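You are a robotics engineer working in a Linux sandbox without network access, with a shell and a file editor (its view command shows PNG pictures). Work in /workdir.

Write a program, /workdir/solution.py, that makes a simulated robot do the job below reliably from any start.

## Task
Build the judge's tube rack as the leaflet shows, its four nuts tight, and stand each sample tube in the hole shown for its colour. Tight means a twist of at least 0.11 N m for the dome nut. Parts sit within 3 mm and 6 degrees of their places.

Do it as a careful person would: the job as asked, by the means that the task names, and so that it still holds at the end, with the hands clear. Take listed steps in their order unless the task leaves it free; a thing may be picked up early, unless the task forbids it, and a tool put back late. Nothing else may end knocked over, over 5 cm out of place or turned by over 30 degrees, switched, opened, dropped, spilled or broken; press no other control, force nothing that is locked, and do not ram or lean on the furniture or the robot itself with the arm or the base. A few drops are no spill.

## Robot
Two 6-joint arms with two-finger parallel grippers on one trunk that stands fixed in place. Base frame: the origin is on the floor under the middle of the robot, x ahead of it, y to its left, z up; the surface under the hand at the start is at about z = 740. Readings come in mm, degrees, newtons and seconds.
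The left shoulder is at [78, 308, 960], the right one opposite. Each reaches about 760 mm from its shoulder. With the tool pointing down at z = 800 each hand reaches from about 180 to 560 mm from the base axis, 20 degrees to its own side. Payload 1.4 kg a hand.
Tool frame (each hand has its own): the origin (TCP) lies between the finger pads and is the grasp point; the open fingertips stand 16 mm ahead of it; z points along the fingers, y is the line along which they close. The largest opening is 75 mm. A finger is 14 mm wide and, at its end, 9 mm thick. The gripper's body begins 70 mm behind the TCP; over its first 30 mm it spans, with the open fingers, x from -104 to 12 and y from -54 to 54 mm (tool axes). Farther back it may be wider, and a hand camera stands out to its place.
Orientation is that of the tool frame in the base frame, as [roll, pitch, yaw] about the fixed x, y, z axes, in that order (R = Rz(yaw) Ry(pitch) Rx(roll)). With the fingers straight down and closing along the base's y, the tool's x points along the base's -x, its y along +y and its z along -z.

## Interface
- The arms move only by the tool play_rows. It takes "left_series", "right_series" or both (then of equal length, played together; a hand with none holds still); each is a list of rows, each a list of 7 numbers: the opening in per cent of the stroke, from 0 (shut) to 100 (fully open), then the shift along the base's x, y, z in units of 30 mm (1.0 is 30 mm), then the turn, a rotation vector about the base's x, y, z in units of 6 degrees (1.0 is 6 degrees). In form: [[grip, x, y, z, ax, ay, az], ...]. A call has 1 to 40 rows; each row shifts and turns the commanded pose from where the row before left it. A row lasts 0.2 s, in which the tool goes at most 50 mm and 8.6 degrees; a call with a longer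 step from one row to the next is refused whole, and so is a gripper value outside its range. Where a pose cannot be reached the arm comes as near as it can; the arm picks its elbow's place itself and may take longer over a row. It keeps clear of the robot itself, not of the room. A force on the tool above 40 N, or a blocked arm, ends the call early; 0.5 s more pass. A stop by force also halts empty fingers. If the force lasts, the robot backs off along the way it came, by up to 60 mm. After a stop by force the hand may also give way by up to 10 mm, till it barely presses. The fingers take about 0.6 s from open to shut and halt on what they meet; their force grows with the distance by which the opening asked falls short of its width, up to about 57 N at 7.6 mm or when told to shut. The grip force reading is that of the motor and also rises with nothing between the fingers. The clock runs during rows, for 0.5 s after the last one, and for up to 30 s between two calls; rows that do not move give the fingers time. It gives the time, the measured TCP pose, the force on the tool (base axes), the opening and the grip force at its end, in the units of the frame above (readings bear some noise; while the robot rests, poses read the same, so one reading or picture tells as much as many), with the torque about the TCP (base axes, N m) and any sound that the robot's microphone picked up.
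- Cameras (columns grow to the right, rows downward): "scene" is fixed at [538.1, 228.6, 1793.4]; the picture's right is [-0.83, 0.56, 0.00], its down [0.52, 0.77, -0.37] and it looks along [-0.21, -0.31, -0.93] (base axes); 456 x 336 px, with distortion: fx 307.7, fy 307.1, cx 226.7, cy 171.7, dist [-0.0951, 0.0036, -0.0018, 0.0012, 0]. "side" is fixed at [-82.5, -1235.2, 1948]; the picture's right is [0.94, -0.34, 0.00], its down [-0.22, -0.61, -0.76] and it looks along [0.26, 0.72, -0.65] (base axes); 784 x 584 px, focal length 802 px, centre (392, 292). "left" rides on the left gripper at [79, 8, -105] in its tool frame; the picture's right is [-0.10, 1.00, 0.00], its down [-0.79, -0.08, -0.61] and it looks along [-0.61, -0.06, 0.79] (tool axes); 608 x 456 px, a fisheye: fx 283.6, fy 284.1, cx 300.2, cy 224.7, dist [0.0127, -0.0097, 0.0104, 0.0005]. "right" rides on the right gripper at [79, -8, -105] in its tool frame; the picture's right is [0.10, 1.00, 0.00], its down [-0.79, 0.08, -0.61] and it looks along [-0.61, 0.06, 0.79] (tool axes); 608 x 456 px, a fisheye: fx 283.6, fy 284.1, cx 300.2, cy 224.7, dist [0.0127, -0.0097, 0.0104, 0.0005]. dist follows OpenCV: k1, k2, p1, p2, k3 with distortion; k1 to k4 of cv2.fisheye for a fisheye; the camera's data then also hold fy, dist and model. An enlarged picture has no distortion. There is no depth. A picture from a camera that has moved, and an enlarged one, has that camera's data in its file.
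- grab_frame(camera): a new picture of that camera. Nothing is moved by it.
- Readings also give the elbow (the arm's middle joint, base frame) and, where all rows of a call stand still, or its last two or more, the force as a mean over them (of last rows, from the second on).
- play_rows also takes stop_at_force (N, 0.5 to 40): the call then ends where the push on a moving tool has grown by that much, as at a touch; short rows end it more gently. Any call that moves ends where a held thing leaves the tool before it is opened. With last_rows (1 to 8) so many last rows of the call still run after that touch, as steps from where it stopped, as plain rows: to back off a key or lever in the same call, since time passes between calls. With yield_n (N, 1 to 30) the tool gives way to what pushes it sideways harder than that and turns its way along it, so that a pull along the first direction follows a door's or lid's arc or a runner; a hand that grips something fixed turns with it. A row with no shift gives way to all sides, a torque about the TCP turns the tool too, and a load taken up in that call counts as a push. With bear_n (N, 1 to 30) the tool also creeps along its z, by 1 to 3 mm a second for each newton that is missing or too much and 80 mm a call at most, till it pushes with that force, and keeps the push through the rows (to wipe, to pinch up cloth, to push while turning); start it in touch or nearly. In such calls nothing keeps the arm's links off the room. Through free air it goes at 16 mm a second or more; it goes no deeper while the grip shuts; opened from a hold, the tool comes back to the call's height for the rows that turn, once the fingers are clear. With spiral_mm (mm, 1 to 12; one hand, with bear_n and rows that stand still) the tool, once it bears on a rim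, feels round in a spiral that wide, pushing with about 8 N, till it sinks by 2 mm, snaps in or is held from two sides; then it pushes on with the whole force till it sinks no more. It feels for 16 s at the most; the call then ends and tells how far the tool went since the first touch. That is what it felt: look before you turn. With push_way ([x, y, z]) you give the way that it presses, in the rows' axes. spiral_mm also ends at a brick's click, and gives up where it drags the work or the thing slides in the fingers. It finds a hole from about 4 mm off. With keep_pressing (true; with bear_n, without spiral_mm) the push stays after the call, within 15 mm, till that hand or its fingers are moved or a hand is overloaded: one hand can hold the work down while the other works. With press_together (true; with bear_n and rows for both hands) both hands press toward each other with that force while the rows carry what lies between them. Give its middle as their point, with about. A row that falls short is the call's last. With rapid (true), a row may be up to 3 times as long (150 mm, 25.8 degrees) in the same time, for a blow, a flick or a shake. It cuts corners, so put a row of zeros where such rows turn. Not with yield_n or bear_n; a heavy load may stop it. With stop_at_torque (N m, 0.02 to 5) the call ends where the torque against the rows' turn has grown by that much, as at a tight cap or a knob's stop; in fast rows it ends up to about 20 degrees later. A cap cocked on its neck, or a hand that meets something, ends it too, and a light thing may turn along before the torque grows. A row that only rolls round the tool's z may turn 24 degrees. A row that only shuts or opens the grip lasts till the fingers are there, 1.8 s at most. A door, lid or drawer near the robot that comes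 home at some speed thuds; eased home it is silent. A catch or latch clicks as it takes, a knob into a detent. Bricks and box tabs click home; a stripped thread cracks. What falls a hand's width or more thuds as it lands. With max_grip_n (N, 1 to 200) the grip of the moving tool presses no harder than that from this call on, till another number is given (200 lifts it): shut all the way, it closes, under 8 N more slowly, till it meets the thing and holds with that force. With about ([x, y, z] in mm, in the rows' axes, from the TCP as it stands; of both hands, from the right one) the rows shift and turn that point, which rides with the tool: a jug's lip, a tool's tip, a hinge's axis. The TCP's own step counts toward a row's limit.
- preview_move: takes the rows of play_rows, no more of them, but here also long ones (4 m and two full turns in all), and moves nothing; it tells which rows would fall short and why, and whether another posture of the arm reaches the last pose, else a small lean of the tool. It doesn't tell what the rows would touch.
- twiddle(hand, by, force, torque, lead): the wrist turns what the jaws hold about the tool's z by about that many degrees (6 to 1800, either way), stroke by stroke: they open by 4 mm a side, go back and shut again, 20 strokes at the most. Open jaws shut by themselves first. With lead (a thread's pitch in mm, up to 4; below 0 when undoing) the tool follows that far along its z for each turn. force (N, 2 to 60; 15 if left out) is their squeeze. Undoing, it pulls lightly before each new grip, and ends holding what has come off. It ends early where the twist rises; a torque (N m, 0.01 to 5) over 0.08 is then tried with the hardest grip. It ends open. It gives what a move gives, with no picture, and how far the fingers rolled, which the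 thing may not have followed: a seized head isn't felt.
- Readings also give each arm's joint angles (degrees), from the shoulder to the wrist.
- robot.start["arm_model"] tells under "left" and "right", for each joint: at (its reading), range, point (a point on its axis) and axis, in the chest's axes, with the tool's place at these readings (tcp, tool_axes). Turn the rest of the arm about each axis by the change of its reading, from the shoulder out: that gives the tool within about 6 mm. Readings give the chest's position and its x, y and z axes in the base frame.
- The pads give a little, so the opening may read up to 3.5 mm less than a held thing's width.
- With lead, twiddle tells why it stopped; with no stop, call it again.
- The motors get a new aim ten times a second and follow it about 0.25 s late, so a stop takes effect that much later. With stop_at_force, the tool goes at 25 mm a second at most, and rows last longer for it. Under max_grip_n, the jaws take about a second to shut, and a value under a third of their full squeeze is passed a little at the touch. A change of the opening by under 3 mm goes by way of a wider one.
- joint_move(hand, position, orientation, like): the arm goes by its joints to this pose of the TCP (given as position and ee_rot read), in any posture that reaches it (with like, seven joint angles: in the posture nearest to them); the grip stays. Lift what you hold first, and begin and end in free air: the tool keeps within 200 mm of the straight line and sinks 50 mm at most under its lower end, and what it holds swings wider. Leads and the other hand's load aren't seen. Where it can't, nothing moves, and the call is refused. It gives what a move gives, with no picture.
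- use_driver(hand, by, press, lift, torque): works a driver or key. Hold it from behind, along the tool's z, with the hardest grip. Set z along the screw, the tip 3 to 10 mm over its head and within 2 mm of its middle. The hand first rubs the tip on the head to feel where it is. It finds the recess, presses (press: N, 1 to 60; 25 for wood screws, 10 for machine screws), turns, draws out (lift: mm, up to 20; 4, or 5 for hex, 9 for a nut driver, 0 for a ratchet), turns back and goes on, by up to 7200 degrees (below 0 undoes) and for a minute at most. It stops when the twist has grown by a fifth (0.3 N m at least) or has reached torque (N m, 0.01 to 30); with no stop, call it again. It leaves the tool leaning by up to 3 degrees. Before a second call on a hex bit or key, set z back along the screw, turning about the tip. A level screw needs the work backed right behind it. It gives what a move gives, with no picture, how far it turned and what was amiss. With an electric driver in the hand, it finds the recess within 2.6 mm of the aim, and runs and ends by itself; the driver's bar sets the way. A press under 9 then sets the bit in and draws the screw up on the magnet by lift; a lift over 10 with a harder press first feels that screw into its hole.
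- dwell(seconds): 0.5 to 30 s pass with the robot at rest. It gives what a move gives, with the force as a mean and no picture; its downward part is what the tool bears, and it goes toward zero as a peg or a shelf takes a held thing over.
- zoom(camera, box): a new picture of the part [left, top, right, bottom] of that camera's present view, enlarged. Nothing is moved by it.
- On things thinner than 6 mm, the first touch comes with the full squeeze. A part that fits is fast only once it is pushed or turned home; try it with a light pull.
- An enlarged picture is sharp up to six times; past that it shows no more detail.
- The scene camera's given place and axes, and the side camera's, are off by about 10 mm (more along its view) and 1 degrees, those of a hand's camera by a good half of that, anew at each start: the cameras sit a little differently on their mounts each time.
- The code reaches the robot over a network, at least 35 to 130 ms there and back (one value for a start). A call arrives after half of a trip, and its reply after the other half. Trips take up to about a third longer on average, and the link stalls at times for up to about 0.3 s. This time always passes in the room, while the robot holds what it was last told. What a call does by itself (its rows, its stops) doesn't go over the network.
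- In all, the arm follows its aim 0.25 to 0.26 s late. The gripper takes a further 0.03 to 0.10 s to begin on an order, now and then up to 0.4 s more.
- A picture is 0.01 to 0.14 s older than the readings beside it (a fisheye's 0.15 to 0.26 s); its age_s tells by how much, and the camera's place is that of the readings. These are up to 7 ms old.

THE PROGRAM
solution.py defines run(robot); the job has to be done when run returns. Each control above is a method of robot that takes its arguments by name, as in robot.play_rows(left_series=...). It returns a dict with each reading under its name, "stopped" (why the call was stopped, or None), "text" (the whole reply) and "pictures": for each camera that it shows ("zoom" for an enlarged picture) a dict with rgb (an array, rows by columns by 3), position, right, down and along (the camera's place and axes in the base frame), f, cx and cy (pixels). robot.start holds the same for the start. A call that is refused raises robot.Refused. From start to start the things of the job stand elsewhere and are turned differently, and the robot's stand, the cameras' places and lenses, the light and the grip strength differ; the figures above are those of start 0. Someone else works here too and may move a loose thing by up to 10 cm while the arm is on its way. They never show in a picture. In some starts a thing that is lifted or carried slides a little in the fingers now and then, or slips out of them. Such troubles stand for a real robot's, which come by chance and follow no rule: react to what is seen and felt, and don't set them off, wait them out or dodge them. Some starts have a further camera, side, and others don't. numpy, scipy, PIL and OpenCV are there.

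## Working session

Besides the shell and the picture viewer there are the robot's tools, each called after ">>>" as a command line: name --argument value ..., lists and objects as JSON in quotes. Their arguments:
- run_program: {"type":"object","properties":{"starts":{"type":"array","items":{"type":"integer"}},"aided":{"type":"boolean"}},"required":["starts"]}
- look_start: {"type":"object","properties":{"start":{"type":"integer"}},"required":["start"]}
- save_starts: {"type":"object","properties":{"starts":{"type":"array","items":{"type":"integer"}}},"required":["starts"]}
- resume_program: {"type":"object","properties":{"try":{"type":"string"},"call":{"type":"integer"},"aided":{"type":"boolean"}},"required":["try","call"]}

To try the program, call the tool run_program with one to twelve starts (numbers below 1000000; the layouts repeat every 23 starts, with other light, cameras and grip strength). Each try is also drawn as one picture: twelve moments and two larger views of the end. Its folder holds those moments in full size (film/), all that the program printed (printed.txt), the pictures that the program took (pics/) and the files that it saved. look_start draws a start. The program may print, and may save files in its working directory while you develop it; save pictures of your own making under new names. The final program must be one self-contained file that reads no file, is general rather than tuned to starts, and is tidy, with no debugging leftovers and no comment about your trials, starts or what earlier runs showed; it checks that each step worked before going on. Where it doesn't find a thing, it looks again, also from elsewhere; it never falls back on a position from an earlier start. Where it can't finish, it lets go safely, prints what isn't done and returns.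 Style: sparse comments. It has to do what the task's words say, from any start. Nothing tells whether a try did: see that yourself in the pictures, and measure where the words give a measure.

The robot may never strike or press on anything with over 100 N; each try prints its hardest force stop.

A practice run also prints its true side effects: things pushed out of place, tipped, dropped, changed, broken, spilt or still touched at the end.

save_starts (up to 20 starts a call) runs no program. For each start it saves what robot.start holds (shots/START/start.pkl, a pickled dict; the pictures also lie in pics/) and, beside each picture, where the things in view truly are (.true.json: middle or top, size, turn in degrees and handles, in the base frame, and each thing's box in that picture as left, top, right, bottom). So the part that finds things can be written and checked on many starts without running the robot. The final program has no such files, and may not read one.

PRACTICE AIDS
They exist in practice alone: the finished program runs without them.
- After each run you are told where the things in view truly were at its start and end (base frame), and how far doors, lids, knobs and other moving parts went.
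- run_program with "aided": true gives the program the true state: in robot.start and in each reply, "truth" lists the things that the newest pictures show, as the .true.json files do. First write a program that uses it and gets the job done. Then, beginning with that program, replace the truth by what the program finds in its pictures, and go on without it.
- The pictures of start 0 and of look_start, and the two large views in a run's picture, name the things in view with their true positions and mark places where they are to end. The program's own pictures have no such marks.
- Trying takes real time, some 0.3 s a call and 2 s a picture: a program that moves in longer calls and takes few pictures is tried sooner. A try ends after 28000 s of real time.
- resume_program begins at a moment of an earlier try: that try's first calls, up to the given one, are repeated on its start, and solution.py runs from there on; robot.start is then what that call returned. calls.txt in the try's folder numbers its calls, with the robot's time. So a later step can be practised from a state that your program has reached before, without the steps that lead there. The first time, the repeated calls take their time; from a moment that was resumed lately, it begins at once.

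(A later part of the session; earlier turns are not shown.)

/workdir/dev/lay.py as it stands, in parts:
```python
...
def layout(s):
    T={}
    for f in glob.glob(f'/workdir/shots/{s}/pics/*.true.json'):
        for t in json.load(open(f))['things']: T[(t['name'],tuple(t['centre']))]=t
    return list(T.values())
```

```bash
cd /workdir && cat dev/x_common.py dev/x_i.py dev/t_boot.py dev/t_small.py dev/T.py dev/par.sh dev/build.py
```

```text
import pickle, time
np.set_printoptions(precision=2, suppress=True, linewidth=160)
def truths(r, name):
    t = r['truth']; out = {}
    for v in (t.values() if isinstance(t, dict) else [t]):
        for o in (v['things'] if isinstance(v, dict) else v):
            if name in o['name']: out[tuple(o['centre'])] = o
    return list(out.values())
def save_state(name, hands, **more):
    pickle.dump(dict(hands=[{k: v for k, v in h.__dict__.items() if k not in ('robot', 'model')} | {'scaled': h.model.scaled} for h in hands], **more), open(name, 'wb'))
def load_state(name, robot):
    d = pickle.load(open(name, 'rb')); hands = [Hand(robot, n) for n in ('left', 'right')]
    for h, s in zip(hands, d['hands']):
        s = dict(s); h.model.set(s.pop('scaled')); h.__dict__.update(s)
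    return hands, d
def slim(p):
    return dict(rgb=p.rgb, focal=p.focal, centre=p.centre, lens=p.lens, pose=p.pose, q=p.q, causes=p.causes, hand=p.hand.name, opening=p.opening, tool=p.tool)
def fat(d, hands=None):
    data = dict(rgb=d['rgb'], f=d['focal'][0], fy=d['focal'][1], cx=d['centre'][0], cy=d['centre'][1], position=d['pose'][:3, 3], right=d['pose'][:3, 0], down=d['pose'][:3, 1], along=d['pose'][:3, 2])
    if d['lens'] is not None: data.update(model='fisheye', dist=d['lens'][:4][::-1])
    p = Picture(data); p.q, p.causes, p.opening, p.tool = d['q'], d['causes'], d['opening'], d['tool']
    if hands:
        p.hand = hands[d['hand'] == 'right']; p.tool = p.hand.model.frames(p.q, p.causes)[6]; p.pose = p.tool @ p.hand.model.mount
    return p
def draw(p, items, scale=1):
    im = cv2.resize(p.rgb[:, :, ::-1], None, fx=scale, fy=scale, interpolation=cv2.INTER_CUBIC)
    for pose, outline in items:
        rows = seen_from(p, pose, outline)
        if not len(rows): continue
        uv, _ = lay_over(p, pose, rows)
        for u, ok in zip(uv, p.shows(uv)):
            cv2.circle(im, np.int32(np.clip((u + .5) * scale - .5, -999, 9999) * 16), 12, (0, 0, 255) if ok else (255, 200, 0), -1, cv2.LINE_AA, 4)
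    return im
LOG = []
def note(tag, p):
    LOG.append(slim(p) | dict(tag=tag)); pickle.dump(LOG, open('log.pkl', 'wb')); return p
def say(tag, h):
    r = h.reply; n = h.name
    print(tag, 't%.0f' % r['time'], h.tool[:3, 3].round(1), 'F', h.force, 'M', r[n + '_moment'], 'op', h.opening, r[n + '_grip_force'], r['stopped'] or '')
def refit(h, pose, outline, tag='fit', spread=(8, 8, 3, .7, .7, 3), window=5):
    h.play([], 1); f = mask_hand(note(tag, h.look()))
    new, info = fit(f, pose, outline, spread, window)
    print(tag, unstep(inv(pose) @ new) / (1, 1, 1, DEG, DEG, DEG), np.round(support(f, new, outline), 2)); return new, f
def basic_relief(st):
    r = Relief()
    for k, M in st['marks']:
        r.block(apply(M, SLAB[:, :3]), M[2, 3])
        if k == 'base':
            for c in RODS: r.post(apply(M, c), 3, 819)
    r.block(grid((270, 410), (-265, -100)), 860); r.block(grid((730, 1000), (-60, 390)), 1050)
    return r
VIEWS = {
    "left": [(340, 140, 950, 50, -15, 20), (270, 160, 960, -15, 25, -20), (250, -50, 925, 0, 25, -5),
             (470, -90, 955, 0, 35, -30), (530, 50, 930, 10, 30, 15), (460, 80, 985, -60, 25, 0),
             (500, 180, 945, -35, 50, 30), (550, 70, 940, -60, 40, 35), (390, 320, 965, -90, -20, 25),
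             (530, 440, 955, -30, 20, 15), (490, 430, 925, -45, 40, 5), (330, 460, 965, -65, 5, 15),
             (320, 460, 960, -35, 25, 30), (230, 460, 945, -20, 40, -5)],
    "right": [(470, -330, 935, 65, 35, 25), (360, -470, 950, 30, 50, -15), (440, -470, 930, 65, 15, -5),
              (470, -310, 930, 85, -20, -30), (420, -190, 940, 90, 25, -20), (510, -260, 940, 75, 40, -5),
              (510, -320, 1000, 55, 35, -35), (560, -140, 940, 65, 45, -30), (490, 40, 950, 25, 30, 30),
              (420, 40, 955, -10, 30, -35), (380, 30, 1020, 30, 25, 10), (360, 10, 935, 55, 45, 15),
              (260, 30, 945, -5, 30, -25), (270, -110, 935, 0, 30, 15)]}
def run(robot):
    hands = [Hand(robot, n) for n in ('left', 'right')]
    park = lambda h: h.joints(frame((270, 470 * h.side, 990), facing(h.side * 30 * DEG)))
    for h in hands: h.swing([park(h)])
    log = []
    for h in hands:
        for view in VIEWS[h.name]:
            s = h.swing([h.joints(frame(view[:3], facing(*np.array(view[3:]) * DEG)))], still=3)
            if s: print(s, view)
            log.append(slim(h.look()))
        h.swing([park(h)])
    pickle.dump(log, open('log.pkl', 'wb')); save_state('state.pkl', hands)
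from T import *
from lay import layout
import sys,glob
for n in map(int,sys.argv[1:]):
    hands=fake_hands(); pics=[fat(d,hands) for d in pickle.load(open(glob.glob(f'../runs/019_start{n}/log.pkl')[0],'rb'))]
    t0=time.time(); cal=Calibration(hands); cal.begin(pics); t1=time.time()
    print(n,[(m.kind[0],*[sum(s[1] is m and s[0].hand is h for s in cal.sightings) for h in hands]) for m in cal.marks],np.percentile(cal.misfits,(50,90,100)).round(1))
    view,count=mosaic(pics,750); marks=find_board(view)+find_slabs(view,count); t2=time.time()
    cal.refine(pics,marks,10); t3=time.time()
    tubes=find_tubes(mosaic(pics,856)[0],858)
    T=[t for t in layout(n%23) if 'plate' in t['name'] or 'base' in t['name']]
    out=[]
    for m in cal.marks:
        if m.kind=='board': out.append('board'); continue
        t=min(T,key=lambda t:norm(m.place[:2]-t['centre'][:2])); c=np.array(t['centre'][:2])+(7*turn(EZ*t['yaw']*DEG)[:2,1] if 'base' in t['name'] else 0)
        out.append('%s/%s %.0f,%.0f,%.1f'%(m.kind[0],t['name'][-4],*(m.place[:2]-c),wrap(yaw_of(m.pose)-t['yaw']*DEG,np.pi*(1+(m.kind=='base')))/DEG))
    print('   t',np.diff([t0,t1,t2,t3]).round(1),out,[sum(s[0].hand is h for s in cal.sightings) for h in hands],np.percentile(cal.misfits,(50,90,100)).round(1),[norm(h.model.scaled).round(1).item() for h in hands])
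    print('   ',[(t.colour[0],round(float(t.strength),2)) for t in tubes])
    pickle.dump(dict(scaled=[h.model.scaled for h in hands],marks=[(m.kind,m.pose) for m in cal.marks]),open(f'cal{n}.pkl','wb'))
    cv2.imwrite(f'mos{n}.png',mosaic(pics,741)[0][::-1,::-1,::-1][40:-30,40:-200])
from T import *
from lay import layout
import sys
def loaded(n):
    hands=fake_hands(); c=pickle.load(open(f'cal{n}.pkl','rb'))
    for h,s in zip(hands,c['scaled']): h.model.set(s)
    pics=[mask_hand(fat(d,hands)) for d in pickle.load(open(f'../runs/019_start{n}/log.pkl','rb'))]
    marks=[Thing(k,M) for k,M in c['marks']]
    T=layout(n%23); A=[];B=[]
    for m in marks:
        if m.kind=='board': continue
        t=min([t for t in T if m.kind in t['name']],key=lambda t:norm(m.place[:2]-t['centre'][:2])); A.append(np.array(t['centre'][:2])+(7*turn(EZ*t['yaw']*DEG)[:2,1] if 'base' in t['name'] else 0)); B.append(m.place[:2])
    A,B=np.array(A),np.array(B); a,b=A-A.mean(0),B-B.mean(0); ang=np.arctan2(np.sum(a[:,0]*b[:,1]-a[:,1]*b[:,0]),np.sum(a*b))
    G=flat((*B.mean(0),0),ang)@flat((*-A.mean(0),0))
    return hands,pics,marks,[(t['name'],apply(G,t['centre'])) for t in T]
def region(pose,x,y):
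    m=np.zeros((480,868),np.uint8); c=(apply(pose,grid((-x,x),(-y,y),(0,)))[:,:2]-(MAP_X[0],MAP_Y[0]))/CELL-.5
    return cv2.fillConvexPoly(m,cv2.convexHull(np.int32(np.round(c[:,::-1]))),1)>0
if __name__=='__main__':
  for n in map(int,sys.argv[1:]):
    hands,pics,marks,T=loaded(n); t0=time.time()
    board=[m for m in marks if m.kind=='board'][0]
    low,count=mosaic(pics,741); high,_=mosaic(pics,749)
    allowed=(count>2)&(cv2.dilate(np.uint8(abs(low.astype(int)-150).max(2)<12),np.ones((21,21)))>0)&~region(board.pose,76,101)
    for m in marks:
        if m.kind!='board': allowed&=~region(m.pose,76,31)
    cands=[(np.r_[p,740],s) for p,s in dark_spots(low,allowed)]+[(np.r_[p,748],s) for p,s in dark_spots(high,region(board.pose,73,98))]
    rows=[]
    for p,s in cands:
        views=best_views(pics,p,7)
        if len(views)<2: continue
        sc={}
        for kind in ('short','long','nut'):
            ts=[Thing(kind,frame(p)@M) for M in resting_poses(kind,False)]; v=[vote(views,t,5) for t in ts]; sc[kind]=max(v)
        t=min([t for t in T if 'spacer' in t[0]],key=lambda t:norm(t[1][:2]-p[:2])); d=norm(t[1][:2]-p[:2])
        rows.append((max(sc.values()),'%s%s(%.0f|%s)'%(t[0][0].upper() if d<11 else '',max(sc,key=sc.get)[0],s,' '.join('%.0f'%(100*v) for v in sc.values())),d<11))
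    rows.sort(reverse=True); print(n,len(cands),'t%.0f'%(time.time()-t0),' '.join(r[1] for i,r in enumerate(rows) if i<14 or r[2]))
exec(open('/workdir/dev/S.py').read()); exec(open('/workdir/dev/x_common.py').read())
from mont import mont
class FakeRobot:
    def __init__(s,n): s.start=pickle.load(open(f'/workdir/shots/{n%23}/start.pkl','rb'))
def fake_hands(n=0):
    r=FakeRobot(n); return [Hand(r,x) for x in ('left','right')]
export OMP_NUM_THREADS=1 OPENBLAS_NUM_THREADS=1; (python3 $1 23 26 27 28 30 35 > o1.txt 2>&1 &  python3 $1 36 37 38 40 42 45 > o2.txt 2>&1; wait); cat o1.txt o2.txt
import glob,sys,os
os.chdir('/workdir')
s=''.join(open(f).read() for f in sorted(glob.glob('src/*.py')))
open('dev/S.py','w').write(s)
for t in sys.argv[1:]: s+='\n\n'+open(t).read()
open('solution.py','w').write(s)
```

```bash
cd /workdir && cat dev/x_a.py dev/x_c.py dev/x_f.py dev/x_h.py dev/x_parts.py; python3 dev/tab.py; cat dev/lay.py
```

```text
def run(robot):
    hands, st = load_state('/workdir/dev/state1.pkl', robot); h = hands[0]; G = st['G']
    base = st['marks'][2][1]
    for k, (xy, length) in enumerate((((313, 214), 14), ((293, 168), 38))):
        p = apply(G, (*xy, 740)); grasp = frame(p + EZ * (19 if length == 14 else 36), facing(np.arctan2(p[1] - 300, p[0] - 60)))
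        h.grip = 34
        h.swing([h.joints(shifted(grasp, EZ * 130))])
        h.glide(shifted(grasp, EZ * 40), still=2); h.trim(shifted(grasp, EZ * 40)); h.play([], 1)
        f = note('above', h.look()); note('above z', h.zoom(f.project(p + EZ * length / 2), 110))
        h.glide(grasp); h.trim(grasp); say('down', h)
        note('down z', h.zoom(f.pixels(apply(inv(h.model.mount), (0, 0, 14))), 120))
        h.fingers(0, 25); say('shut', h)
        held = inv(h.tool) @ frame(p); 
        h.glide(shifted(grasp, EZ * 130)); say('up', h)
        note('held z', h.zoom(f.pixels(apply(inv(h.model.mount), (0, 0, 14))), 120))
        held[:2, 3] = 0
        rod = RODS[k]; best = None
        relief = Relief()
        for c in RODS:
            if c is not rod and norm(c - rod) > 1: relief.post(apply(base, c), 3, 819)
        for a in np.arange(-130, 50, 10):
            M = frame(apply(base, rod), facing(a * DEG)) @ frame((0, 0, -held[2, 3])); q, short = h.model.guess(M)
            if short > -5 or joint_room(q) < 10 * DEG: continue
            P = np.vstack(arm_points(h, q, 22)); m = max([m for m in (0, 4, 8, 14) if relief.headroom(P, m) > 1], default=-99)
            if best is None or m - abs(q[5]) * 3 > best[0]: best = (m - abs(q[5]) * 3, a, m)
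        print('heading', best)
        R = facing(best[1] * DEG)
        over = lambda z: frame(apply(base, rod + EZ * (z + held[2, 3])), R)
        h.swing([h.joints(over(110))]); h.glide(over(80), still=2)
        for z in (80, 72):
            h.trim(over(z)); h.play([], 1)
            f = mask_hand(note('over', h.look()))
            pose, info = fit(f, base, base_outline, (6, 6, 3, .5, .5, 2), 5)
            print('base', unstep(inv(base) @ pose) / (1, 1, 1, DEG, DEG, DEG), support(f, pose, base_outline)); base = pose
            note('over z', h.zoom(f.project(apply(base, rod + EZ * 72)), 120))
        h.trim(over(71), 0.4); say('ready', h)
        for z in (62, 30, 2):
            h.onward(over(z), stop_at_force=12); say('in %d' % z, h)
            note('in z', h.zoom(f.project(apply(base, rod + EZ * 72)), 120))
        h.fingers(22); say('open', h)
        h.glide(over(110)); note('done', h.look())
        save_state(f'state{k}.pkl', hands, G=G, base=base, marks=st['marks'])
def run(robot):
    hands, st = load_state('/workdir/dev/state1.pkl', robot); L, R = hands
    for h in hands: h.read(robot.start); h.aim = h.reading
    h = L; relief = basic_relief(st)
    near, far, base = [M for k, M in st['marks']]
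    # far plate by two holes
    def hole_pose(P, depth, lean=45 * DEG):
        R_ = P[:3, :3] @ facing(90 * DEG, lean)
        return frame(apply(P, (-16, -14.5, -depth)), R_) @ frame((-6.7, 0, -16))
    h.grip = 27
    travel(h, hole_pose(far, -50), relief); far, f = refit(h, far, plate_outline)
    note('stand', h.zoom(f.project(apply(far, (0, -45, 0))), 260))
    h.glide(hole_pose(far, -12)); h.trim(hole_pose(far, -12)); far, f = refit(h, far, plate_outline)
    h.trim(hole_pose(far, -3)); h.onward(hole_pose(far, 6), stop_at_force=8); say('in holes', h); print(hole_pose(far, 6)[:3, 3])
    note('holes', h.zoom(f.pixels(apply(inv(h.model.mount), (0, 0, 14))), 160))
    h.fingers(0, 25); say('shut', h)
    h.onward(shifted(h.tool, EZ * 25)); say('up', h)
    note('lifted', h.zoom(f.pixels(apply(inv(h.model.mount), (0, 0, 14))), 260))
    refit(h, shifted(far, EZ * 25), plate_outline, 'held', (5, 5, 8, 8, 8, 3))
    h.onward(shifted(h.tool, -EZ * 25), stop_at_force=8); h.fingers(27); h.glide(hole_pose(far, -90))
    # near plate by its edges
    h.grip = 70
    edge_pose = lambda P, z, lean=25 * DEG: frame(apply(P, (-10, 0, z)), P[:3, :3] @ facing(0, lean)) @ frame((-6.7, 0, -16))
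    travel(h, edge_pose(near, 50), relief); near, f = refit(h, near, plate_outline)
    h.glide(edge_pose(near, 10)); h.trim(edge_pose(near, 10)); near, f = refit(h, near, plate_outline)
    h.onward(edge_pose(near, -8), stop_at_force=8); say('edge', h); print(edge_pose(near, -8)[:3, 3])
    note('edge', h.zoom(f.pixels(apply(inv(h.model.mount), (0, 0, 14))), 260))
    h.fingers(0, 40); say('shut', h); held = inv(h.tool) @ near
    h.onward(shifted(h.tool, EZ * 70)); say('up', h)
    P, f = refit(h, h.tool @ held, plate_outline, 'held', (3, 3, 3, 3, 3, 2)); held = inv(h.tool) @ P
    over = lambda z: base @ flat((0, 0, z + 4), np.pi) @ inv(held)
    print(yaw_of(base) / DEG, yaw_of(near) / DEG)
    over = lambda z: base @ flat((0, 0, z + 4), 0) @ inv(held)
    travel(h, over(100), relief, apply(held, SLAB[:, :3])); h.glide(over(80)); h.trim(over(80)); h.play([], 1)
    f = note('over', h.look()); note('over z', h.zoom(f.project(apply(base, (-30, 0, 50))), 330))
    h.trim(over(71), .4)
    for z in (60, 1):
        h.onward(over(z), stop_at_force=12); say('in', h); print(over(z)[:3, 3])
    h.fingers(68); h.glide(over(110)); note('placed', h.look())
    # drag the far plate
    h.grip = 27; relief = basic_relief(st)
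    travel(h, hole_pose(far, -40), relief); far, f = refit(h, far, plate_outline)
    note('stand', h.zoom(f.project(apply(far, (0, -45, 0))), 260))
    h.trim(hole_pose(far, -3)); h.onward(hole_pose(far, 4), stop_at_force=8); say('in holes', h)
    goal = far @ flat((0, -100, 0), 25 * DEG)
    h.onward(hole_pose(goal, 4), stop_at_force=15); say('dragged', h)
    h.glide(hole_pose(goal, -60)); refit(h, goal, plate_outline, 'dragged')
    save_state('state.pkl', hands, **{k: st[k] for k in ('G', 'marks')})
def run(robot):
    hands, st = load_state('/workdir/dev/state2.pkl', robot); L, R = hands
    for h in hands: h.read(robot.start); h.aim = h.reading
    h = R; relief = Relief()
    near, far, base = [M for k, M in st['marks']]
    relief.block(grid((400, 560), (-260, -60)), 860)
    for c in RODS: relief.post(apply(base, c), 3, 819)
    rod = min(RODS, key=lambda c: norm(apply(base, c) - (60, -400, 750)))
    p = apply(base, rod + EZ * 52); print('rod', p)
    heading = np.arctan2(p[1] + 300, p[0] - 60)
    for lean in (30, 40, 50, 60):
        g = frame(p, facing(heading, lean * DEG)); print(lean, h.model.guess(shifted(g, EZ * 60))[1])
    Rg = facing(heading, 45 * DEG)
    at = lambda z: frame(apply(base, rod + EZ * (50 + z)), Rg) @ frame((0, 0, -6))
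    h.grip = 30
    travel(h, at(55), relief); base, f = refit(h, base, base_outline)
    h.glide(at(30)); h.trim(at(30)); base, f = refit(h, base, base_outline)
    h.glide(at(0)); h.trim(at(0)); say('down', h)
    h.fingers(0, 60); say('shut', h); held = inv(h.tool) @ base
    h.onward(shifted(h.tool, EZ * 25)); say('up', h)
    P, f = refit(h, h.tool @ held, base_outline, 'held', (3, 3, 3, 4, 4, 3))
    note('held z', h.zoom(f.project(P[:3, 3]), 400))
    goal = flat((560, -400, BASE_TOP + 25), yaw_of(base) - 40 * DEG)
    h.glide(goal @ inv(held)); say('moved', h)
    P, f = refit(h, h.tool @ held, base_outline, 'held', (3, 3, 3, 4, 4, 3))
    print('left', h.feel(shifted(goal, -EZ * 26) @ inv(held))); say('set', h)
    h.fingers(30); h.glide(shifted(h.tool, EZ * 50))
    P, f = refit(h, shifted(goal, -EZ * 25), base_outline, 'placed')
def tip_outline(cam):
    return np.vstack([side_edges(cam, np.zeros(3), 2.45, -30, -2, 0, 2), circle_edge(np.zeros(3), 1.3, 10)])
def run(robot):
    hands, st = load_state('/workdir/runs/013_start1/state0.pkl', robot); L, R = hands
    h = L; relief = basic_relief(st)
    near, far, base = [M for k, M in st['marks']]
    rod = RODS[1]; held = frame((-.8, .24, 21.2), turn(EY * np.pi))
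    tip = apply(base, rod + EZ * 68)
    over = lambda z, a: frame(tip + EZ * z, turn(EZ * a * DEG)) @ inv(held)
    tipzoom = lambda tag, size=110: mask_hand(note(tag, h.zoom(f.pixels(apply(inv(h.model.mount), (0, 0, 22))), size)))
    travel(h, over(35, 20), relief); h.glide(over(16, 20)); h.trim(over(16, 20))
    outline = lambda cam: np.vstack([slab_outline(rectangle_edge(74, 29, 4, 1), cam, 12)] + [side_edges(cam, c, 2.45, 6, 56, 0, 4) for c in RODS])
    def both(tag):
        z = tipzoom(tag)
        pose, _ = slide(z, [z.tool @ held @ flat((0, 0, 0), a * DEG) for a in range(0, 60, 6)], nut_outline, 4, 2.5)
        pose, _ = fit(z, pose, nut_outline, (3, 3, 1.5, 2, 2, 10), 6)
        t, _ = fit(z, frame(tip), tip_outline, (3, 3, .3, .1, .1, .1), 14)
        print(tag, 'nut in hand', (inv(z.tool) @ pose)[:3, 3], 'nut-tip', z.tool[:3, :3].T @ (pose[:3, 3] - tip), 'tip moved', z.tool[:3, :3].T @ (t[:3, 3] - tip), 'tilt', pose[:2, 2] / DEG)
        cv2.imwrite(f'z_{len(LOG):02d}_{tag}.png', draw(z, [(pose, nut_outline), (t, tip_outline)]))
        return t[:3, 3]
    def arc(a, b, z0, z1, per=8):
        n = int(np.ceil(abs(b - a) / per))
        return [h.as_read(h.joints(over(z0 + (z1 - z0) * t, a + (b - a) * t))) for t in np.arange(1, n + 1) / n]
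    for a in (20, -70, 20):
        if a != 20 or len(LOG): h.play(arc(20 if a != 20 else -70, a, 16, 16), 1); h.trim(over(16, a))
        base, f = refit(h, base, outline); tip = apply(base, rod + EZ * 68); print(tip); tip = both('hover'); print(tip)
    h.trim(over(3, 20), .3, 5)
    for z in range(1, -13, -2):
        h.play([frame(h.aim[:3, 3] - 2 * EZ, h.aim[:3, :3])], 3); print(z, (h.tool @ held)[:3, 3] - tip, h.force)
        if z in (-3, -7, -11): both('down')
    z = (h.tool @ held)[2, 3] - tip[2]
    h.play(arc(20, 19, z - 2, z - 2), 3); both('eased')
    h.fingers(20, still=4); both('loose'); h.fingers(0, 20); say('shut', h); both('shut')
    h.play(arc(19, -140, z - 3, z - 3), 2); say('turned', h); print((h.tool @ held)[:3, 3] - tip); both('turned')
    h.fingers(20, still=4); both('loose'); h.fingers(0, 20); say('shut', h)
    for k in range(4):
        h.play([frame(h.aim[:3, 3] + 3 * EZ, h.aim[:3, :3])], 3); print('pull', (h.tool @ held)[:3, 3] - tip, h.force)
    both('pulled')
def spacer_outline(camera, length, ring=5.6, bore=3.8, r=6):
    rows = [side_edges(camera, np.zeros(3), r, 1, length - 1, 0, length / 9)]
    for z, open_end in ((0, camera[2] < -10), (length, camera[2] > length + 10)):
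        rim = circle_edge(EZ * z, r if not open_end else ring, 24)
        rows += [rim, circle_edge(EZ * z, -bore, 14)] if open_end else [rim[faces_camera(rim, camera)]]
    return np.vstack(rows)
def nut_outline(camera, R=8.85, H=10.5, ball=7.1, zc=12):
    a = np.arange(6) * 60 * DEG
    corners = np.c_[np.cos(a), np.sin(a), 0 * a] * R
    outs = unit(corners + np.roll(corners, -1, 0))
    seen = outs @ camera > R * .866
    rows = []
    for i, (p, q, out) in enumerate(zip(corners, np.roll(corners, -1, 0), outs)):
        rows += [line_edge(p + EZ * z, q + EZ * z, out, 0, 1.8) for z, end in ((0, camera[2] < 0), (H, camera[2] > H)) if end or seen[i]]
        if seen[i] or seen[i - 1]: rows.append(line_edge(p + EZ, p + EZ * (H - 1), unit(p), 0, 2.5))
    rows = np.vstack(rows); centre = EZ * zc
    rays = unit(camera - rows[:, :3]); d = centre - rows[:, :3]
    rows = rows[(np.sum(d * rays, 1) < 0) | (norm(cross(d, rays), axis=1) > ball)]
    view = unit(camera - centre); u = unit(cross(view, EZ + (1e-3, 0, 0)))
    dome = circle_edge(np.zeros(3), ball, 30); A = np.array([u, cross(view, u), view])
    dome[:, :9] = (dome[:, :9].reshape(-1, 3) @ A).reshape(-1, 9); dome[:, :3] += centre
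    return np.vstack([rows, dome[dome[:, 2] > H + .5]])
--- 0 [291.7, 415.1, 973.6] [298.9, -258.0, 1011.5] [0.1, -0.0, 960.1] ['scene', 'right', 'left', 'side']
   rack base (318,-94,740|54)
   short spacer (239,337,740) (445,308,740) (469,249,748) (281,55,740)
   long spacer (251,13,740) (265,93,740) (401,233,748) (582,71,740)
   holed acrylic plate (454,-120,754|-99) (543,-134,754|-99)
   yellow-capped sample tube (380,-282,746|-65)
--- 1 [303.6, 140.4, 975.2] [310.3, -125.8, 975.3] [-0.1, 0.0, 960.1] ['scene', 'right', 'left', 'side']
   rack base (352,1,740|-148)
   short spacer (483,324,748) (601,416,740) (313,214,740) (675,289,740)
   long spacer (293,168,740) (317,287,740) (396,205,748) (618,201,740)
   holed acrylic plate (508,63,754|-92) (598,60,754|-92)
   yellow-capped sample tube (346,-136,746|-68)
--- 2 [247.3, 472.1, 1017.9] [269.3, -445.7, 974.0] [0.1, -0.0, 960.0] ['scene', 'right', 'left', 'side']
   rack base (704,-208,740|99)
   short spacer (557,101,740) (666,162,740) (352,11,740) (526,366,748)
   long spacer (667,78,740) (324,288,740) (346,255,740) (633,267,740)
   holed acrylic plate (570,-11,754|-102) (658,-30,754|-102)
   yellow-capped sample tube (466,-110,746|-106)
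--- 3 [293.6, 407.2, 972.1] [304.1, -250.0, 975.4] [0.0, -0.0, 959.9] ['scene', 'right', 'left', 'side']
   rack base (395,-150,740|174)
   short spacer (373,41,740) (588,199,740) (316,-4,740) (317,108,740)
   long spacer (338,191,740) (608,32,740) (699,92,740) (677,47,740)
   holed acrylic plate (526,-65,754|-92) (616,-68,754|-92)
   yellow-capped sample tube (442,-276,746|-107)
--- 4 [293.1, 411.8, 974.1] [217.8, -502.9, 1027.7] [-0.1, 0.0, 959.8] ['scene', 'right', 'left', 'side']
   rack base (450,-150,740|96)
   short spacer (496,154,748) (765,114,740) (468,-36,740) (534,401,740)
   long spacer (516,206,748) (540,71,740) (673,224,740) (490,41,740)
   holed acrylic plate (614,-58,754|-91) (704,-59,754|-91)
   yellow-capped sample tube (614,-261,746|-78)
--- 5 [265.0, 67.2, 975.3] [334.1, -210.9, 975.1] [0.0, -0.1, 960.0] ['scene', 'right', 'left', 'side']
   rack base (405,-133,740|-5)
   short spacer (560,-57,740) (357,19,740) (348,213,740) (644,160,740)
   long spacer (335,77,740) (717,34,740) (532,174,748) (524,-44,740)
   holed acrylic plate (575,-196,754|-110) (660,-227,754|-110)
   yellow-capped sample tube (460,-238,746|-97)
--- 6 [268.4, 453.0, 975.0] [300.3, -146.5, 975.5] [0.1, -0.0, 960.1] ['scene', 'right', 'left', 'side']
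   rack base (466,-94,740|92)
   short spacer (542,340,740) (480,282,748) (386,79,740) (579,55,740)
   long spacer (535,59,740) (723,277,740) (502,19,740) (684,132,740)
   holed acrylic plate (573,-74,754|-86) (663,-68,754|-86)
   yellow-capped sample tube (420,-273,746|-102)
--- 7 [318.0, 101.6, 975.3] [339.1, -201.9, 975.4] [0.1, -0.1, 960.0] ['scene', 'right', 'left', 'side']
   rack base (622,-178,740|-91)
   short spacer (327,-3,740) (417,325,748) (604,93,740) (445,285,748)
   long spacer (350,142,740) (621,24,740) (490,404,740) (689,49,740)
   holed acrylic plate (429,4,754|-81) (518,18,754|-81)
   yellow-capped sample tube (407,-164,746|-66)
--- 8 [344.6, 194.0, 975.4] [266.1, -62.8, 974.9] [-0.2, 0.0, 960.0] ['scene', 'right', 'left', 'side']
   rack base (335,39,740|-50)
   short spacer (470,363,748) (293,165,740) (373,150,740) (234,372,740)
   long spacer (568,152,740) (260,301,740) (467,547,740) (350,203,740)
   holed acrylic plate (477,53,754|-99) (566,38,754|-99)
   yellow-capped sample tube (410,-125,746|-80)
--- 9 [253.8, 465.6, 1019.2] [311.5, -121.7, 1004.0] [0.0, 0.1, 960.1] ['scene', 'right', 'left', 'side']
   rack base (416,-36,740|-179)
   short spacer (721,212,740) (374,205,740) (550,-138,740) (390,273,740)
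   long spacer (339,394,740) (534,41,740) (408,82,740) (489,281,748)
   holed acrylic plate (597,-6,754|-81) (686,8,754|-81)
   yellow-capped sample tube (461,-203,746|-121)
--- 10 [273.6, 190.6, 1027.6] [256.4, -93.1, 1012.9] [-0.1, -0.2, 960.0] ['scene', 'right', 'left', 'side']
   rack base (415,47,740|-94)
   short spacer (606,254,740) (344,-12,740) (535,65,740) (349,131,740)
   long spacer (459,438,740) (505,366,748) (599,213,740) (295,-38,740)
   holed acrylic plate (505,-57,754|-88) (595,-53,754|-88)
   yellow-capped sample tube (387,-181,746|-74)
--- 11 [317.1, 104.9, 975.4] [295.5, -155.5, 975.2] [0.0, 0.0, 960.1] ['scene', 'right', 'left', 'side']
   rack base (361,-54,740|-179)
   short spacer (335,17,740) (439,369,740) (606,111,740) (333,-167,740)
   long spacer (394,18,740) (657,78,740) (343,90,740) (350,302,740)
   holed acrylic plate (512,-19,754|-100) (600,-35,754|-100)
   yellow-capped sample tube (541,-255,746|-114)
--- 12 [291.6, 415.7, 972.8] [339.1, -200.8, 975.6] [-0.1, 0.0, 959.8] ['scene', 'right', 'left', 'side']
   rack base (476,-115,740|-75)
   short spacer (723,148,740) (395,6,740) (652,144,740) (738,93,740)
   long spacer (416,98,740) (440,37,740) (599,51,748) (680,-14,740)
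   holed acrylic plate (642,-135,754|-105) (729,-158,754|-105)
   yellow-capped sample tube (458,-331,746|-97)
--- 13 [289.6, 419.2, 1005.5] [323.9, -271.6, 975.1] [0.1, -0.0, 960.0] ['scene', 'right', 'left', 'side']
   rack base (413,-125,740|29)
   short spacer (580,342,740) (451,63,740) (585,85,738) (574,-227,740)
   long spacer (349,263,740) (619,256,740) (755,36,740) (358,205,740)
   holed acrylic plate (574,-20,754|-97) (663,-30,754|-97)
   yellow-capped sample tube (490,-301,746|-118)
--- 14 [302.4, 390.7, 972.6] [288.3, -270.2, 975.2] [-0.0, 0.0, 960.0] ['scene', 'right', 'left', 'side']
   rack base (576,-339,740|-38)
   short spacer (593,57,740) (401,315,740) (307,324,740) (513,84,740)
   long spacer (553,133,740) (401,281,740) (293,40,740) (621,14,740)
   holed acrylic plate (434,-75,754|-107) (520,-101,754|-107)
   yellow-capped sample tube (393,-282,746|-109)
--- 15 [286.4, 422.8, 972.1] [227.7, -494.5, 975.4] [-0.1, 0.1, 960.0] ['scene', 'right', 'left', 'side']
   rack base (466,-448,740|28)
   short spacer (355,187,740) (658,-75,740) (655,99,740) (355,124,740)
   long spacer (499,31,740) (481,356,740) (496,243,748) (505,201,748)
   holed acrylic plate (512,-70,754|-94) (601,-77,754|-94)
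   yellow-capped sample tube (514,-218,746|-53)
--- 16 [291.0, 411.8, 972.7] [308.2, -246.6, 1015.7] [0.2, 0.1, 960.0] ['scene', 'right', 'left', 'side']
   rack base (665,-182,740|105)
   short spacer (473,-24,740) (495,238,748) (489,381,748) (656,250,740)
   long spacer (335,168,740) (412,45,740) (617,289,740) (400,112,740)
   holed acrylic plate (586,65,754|-100) (675,50,754|-100)
   yellow-capped sample tube (454,-178,746|-101)
--- 17 [303.1, 138.9, 975.2] [304.8, -136.8, 975.3] [-0.0, 0.1, 959.8] ['scene', 'right', 'left', 'side']
   rack base (361,-53,740|-105)
   short spacer (299,333,740) (455,169,748) (614,273,740) (667,127,740)
   long spacer (655,89,740) (284,234,740) (536,101,740) (437,320,738)
   holed acrylic plate (494,-21,754|-103) (582,-41,754|-103)
   yellow-capped sample tube (442,-245,746|-62)
--- 18 [339.3, 272.2, 975.2] [272.4, -19.6, 975.7] [0.1, 0.1, 960.1] ['scene', 'right', 'left', 'side']
   rack base (331,187,740|-2)
   short spacer (268,322,740) (402,251,748) (397,64,740) (385,105,740)
   long spacer (611,344,740) (464,485,740) (270,58,740) (386,-32,740)
   holed acrylic plate (469,115,754|-80) (558,131,754|-80)
   yellow-capped sample tube (351,-130,746|-84)
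--- 19 [253.7, 475.8, 975.5] [270.1, -452.7, 1001.7] [-0.0, 0.0, 960.1] ['scene', 'right', 'left', 'side']
   rack base (349,-119,740|97)
   short spacer (591,242,740) (448,261,740) (414,102,740) (611,390,740)
   long spacer (375,118,740) (582,296,740) (398,508,740) (424,165,740)
   holed acrylic plate (555,8,754|-74) (641,33,754|-74)
   yellow-capped sample tube (549,-154,746|-114)
--- 20 [296.8, 296.2, 975.1] [306.6, -375.5, 971.9] [0.1, 0.0, 960.1] ['scene', 'right', 'left', 'side']
   rack base (386,123,740|-86)
   short spacer (693,215,740) (572,374,740) (319,348,740) (345,290,740)
   long spacer (462,122,740) (603,364,740) (521,185,740) (360,451,740)
   holed acrylic plate (531,68,754|-95) (621,59,754|-95)
   yellow-capped sample tube (353,-90,746|-84)
--- 21 [307.4, 130.0, 975.7] [334.6, -209.4, 975.2] [-0.0, 0.1, 959.9] ['scene', 'right', 'left', 'side']
   rack base (326,-66,740|56)
   short spacer (653,257,740) (336,200,740) (577,220,740) (652,128,740)
   long spacer (417,290,748) (277,317,740) (425,75,740) (515,-93,740)
   holed acrylic plate (510,28,754|-102) (598,9,754|-102)
   yellow-capped sample tube (506,-159,746|-99)
--- 22 [310.4, 122.6, 1001.8] [301.8, -142.7, 975.1] [-0.2, -0.0, 960.0] ['scene', 'right', 'left', 'side']
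   rack base (620,-152,740|-164)
   short spacer (642,131,740) (571,114,740) (691,56,740) (468,-77,740)
   long spacer (431,241,748) (441,70,740) (428,-11,740) (281,246,740)
   holed acrylic plate (520,5,754|-90) (610,5,754|-90)
   yellow-capped sample tube (440,-142,746|-68)
import json,glob,numpy as np
def layout(s):
    T={}
    for f in glob.glob(f'/workdir/shots/{s}/pics/*.true.json'):
        for t in json.load(open(f))['things']: T[(t['name'],tuple(t['centre']))]=t
    return list(T.values())
```

View /workdir/start0/pics/000_side.png

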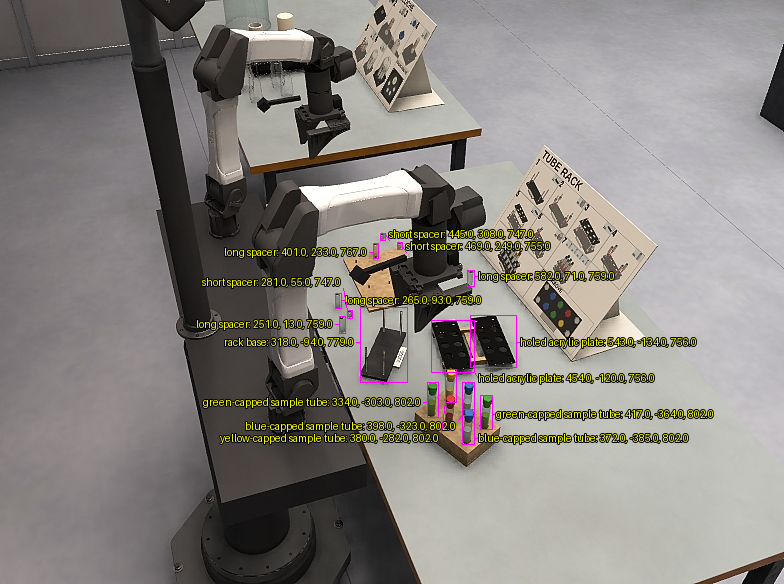

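View /workdir/dev/mos38.png

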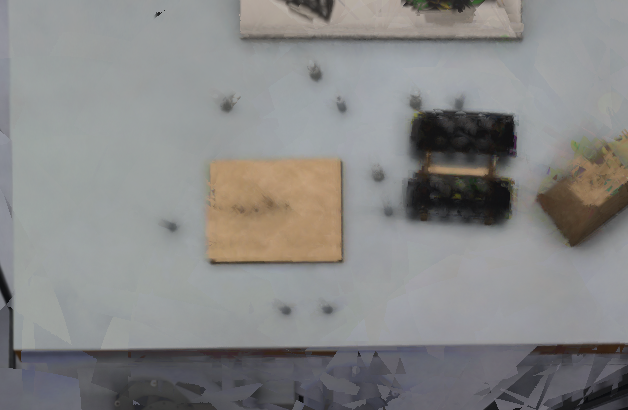

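```bash
cd /workdir/dev && python3 -c "
from lay import layout
import collections
print(collections.Counter(t['name'] for n in range(23) for t in layout(n)))
for t in layout(0):
    if 'tube' in t['name']: print({k:v for k,v in t.items() if k!='box'})
" | cut -c1-400; cat mont.py; python3 -c "
import cv2,numpy as np
ims=[cv2.resize(cv2.imread(f'mos{n}.png'),None,fx=.62,fy=.62,interpolation=cv2.INTER_AREA) for n in (23,26,27,28,30,35,36,37,38,40,42,45)]
cv2.imwrite('m.png',np.vstack([np.hstack(ims[i:i+3]) for i in range(0,12,3)]))"
```

```text
Counter({'short spacer': 92, 'long spacer': 92, 'holed acrylic plate': 46, 'blue-capped sample tube': 46, 'green-capped sample tube': 46, 'rack base': 23, 'yellow-capped sample tube': 23})
{'name': 'blue-capped sample tube', 'centre': [398.0, -323.0, 802.0], 'size': [17.0, 17.0, 112.0], 'yaw': -65.0, 'tilt': 0, 'foot_top_z': [746.0, 858.0]}
{'name': 'blue-capped sample tube', 'centre': [372.0, -385.0, 802.0], 'size': [17.0, 17.0, 112.0], 'yaw': -65.0, 'tilt': 0, 'foot_top_z': [746.0, 858.0]}
{'name': 'green-capped sample tube', 'centre': [334.0, -303.0, 802.0], 'size': [17.0, 17.0, 112.0], 'yaw': -65.0, 'tilt': 0, 'foot_top_z': [746.0, 858.0]}
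{'name': 'green-capped sample tube', 'centre': [417.0, -364.0, 802.0], 'size': [17.0, 17.0, 112.0], 'yaw': -65.0, 'tilt': 0, 'foot_top_z': [746.0, 858.0]}
{'name': 'yellow-capped sample tube', 'centre': [380.0, -282.0, 802.0], 'size': [17.0, 17.0, 112.0], 'yaw': -65.0, 'tilt': 0, 'foot_top_z': [746.0, 858.0]}
import sys, cv2, numpy as np
def mont(files, cols, out, scale=1.0):
    ims=[cv2.imread(f) if isinstance(f,str) else f for f in files]
    ims=[i for i in ims if i is not None]
    if scale!=1: ims=[cv2.resize(i,None,fx=scale,fy=scale,interpolation=cv2.INTER_CUBIC if scale>1 else cv2.INTER_AREA) for i in ims]
    h=max(i.shape[0] for i in ims); w=max(i.shape[1] for i in ims)
    rows=(len(ims)+cols-1)//cols
    M=np.zeros((rows*h,cols*w,3),np.uint8)
    for k,i in enumerate(ims):
        r,c=divmod(k,cols); M[r*h:r*h+i.shape[0],c*w:c*w+i.shape[1]]=i
    cv2.imwrite(out,M)
if __name__=='__main__':
    mont(sys.argv[4:],int(sys.argv[2]),sys.argv[1],float(sys.argv[3]))
```

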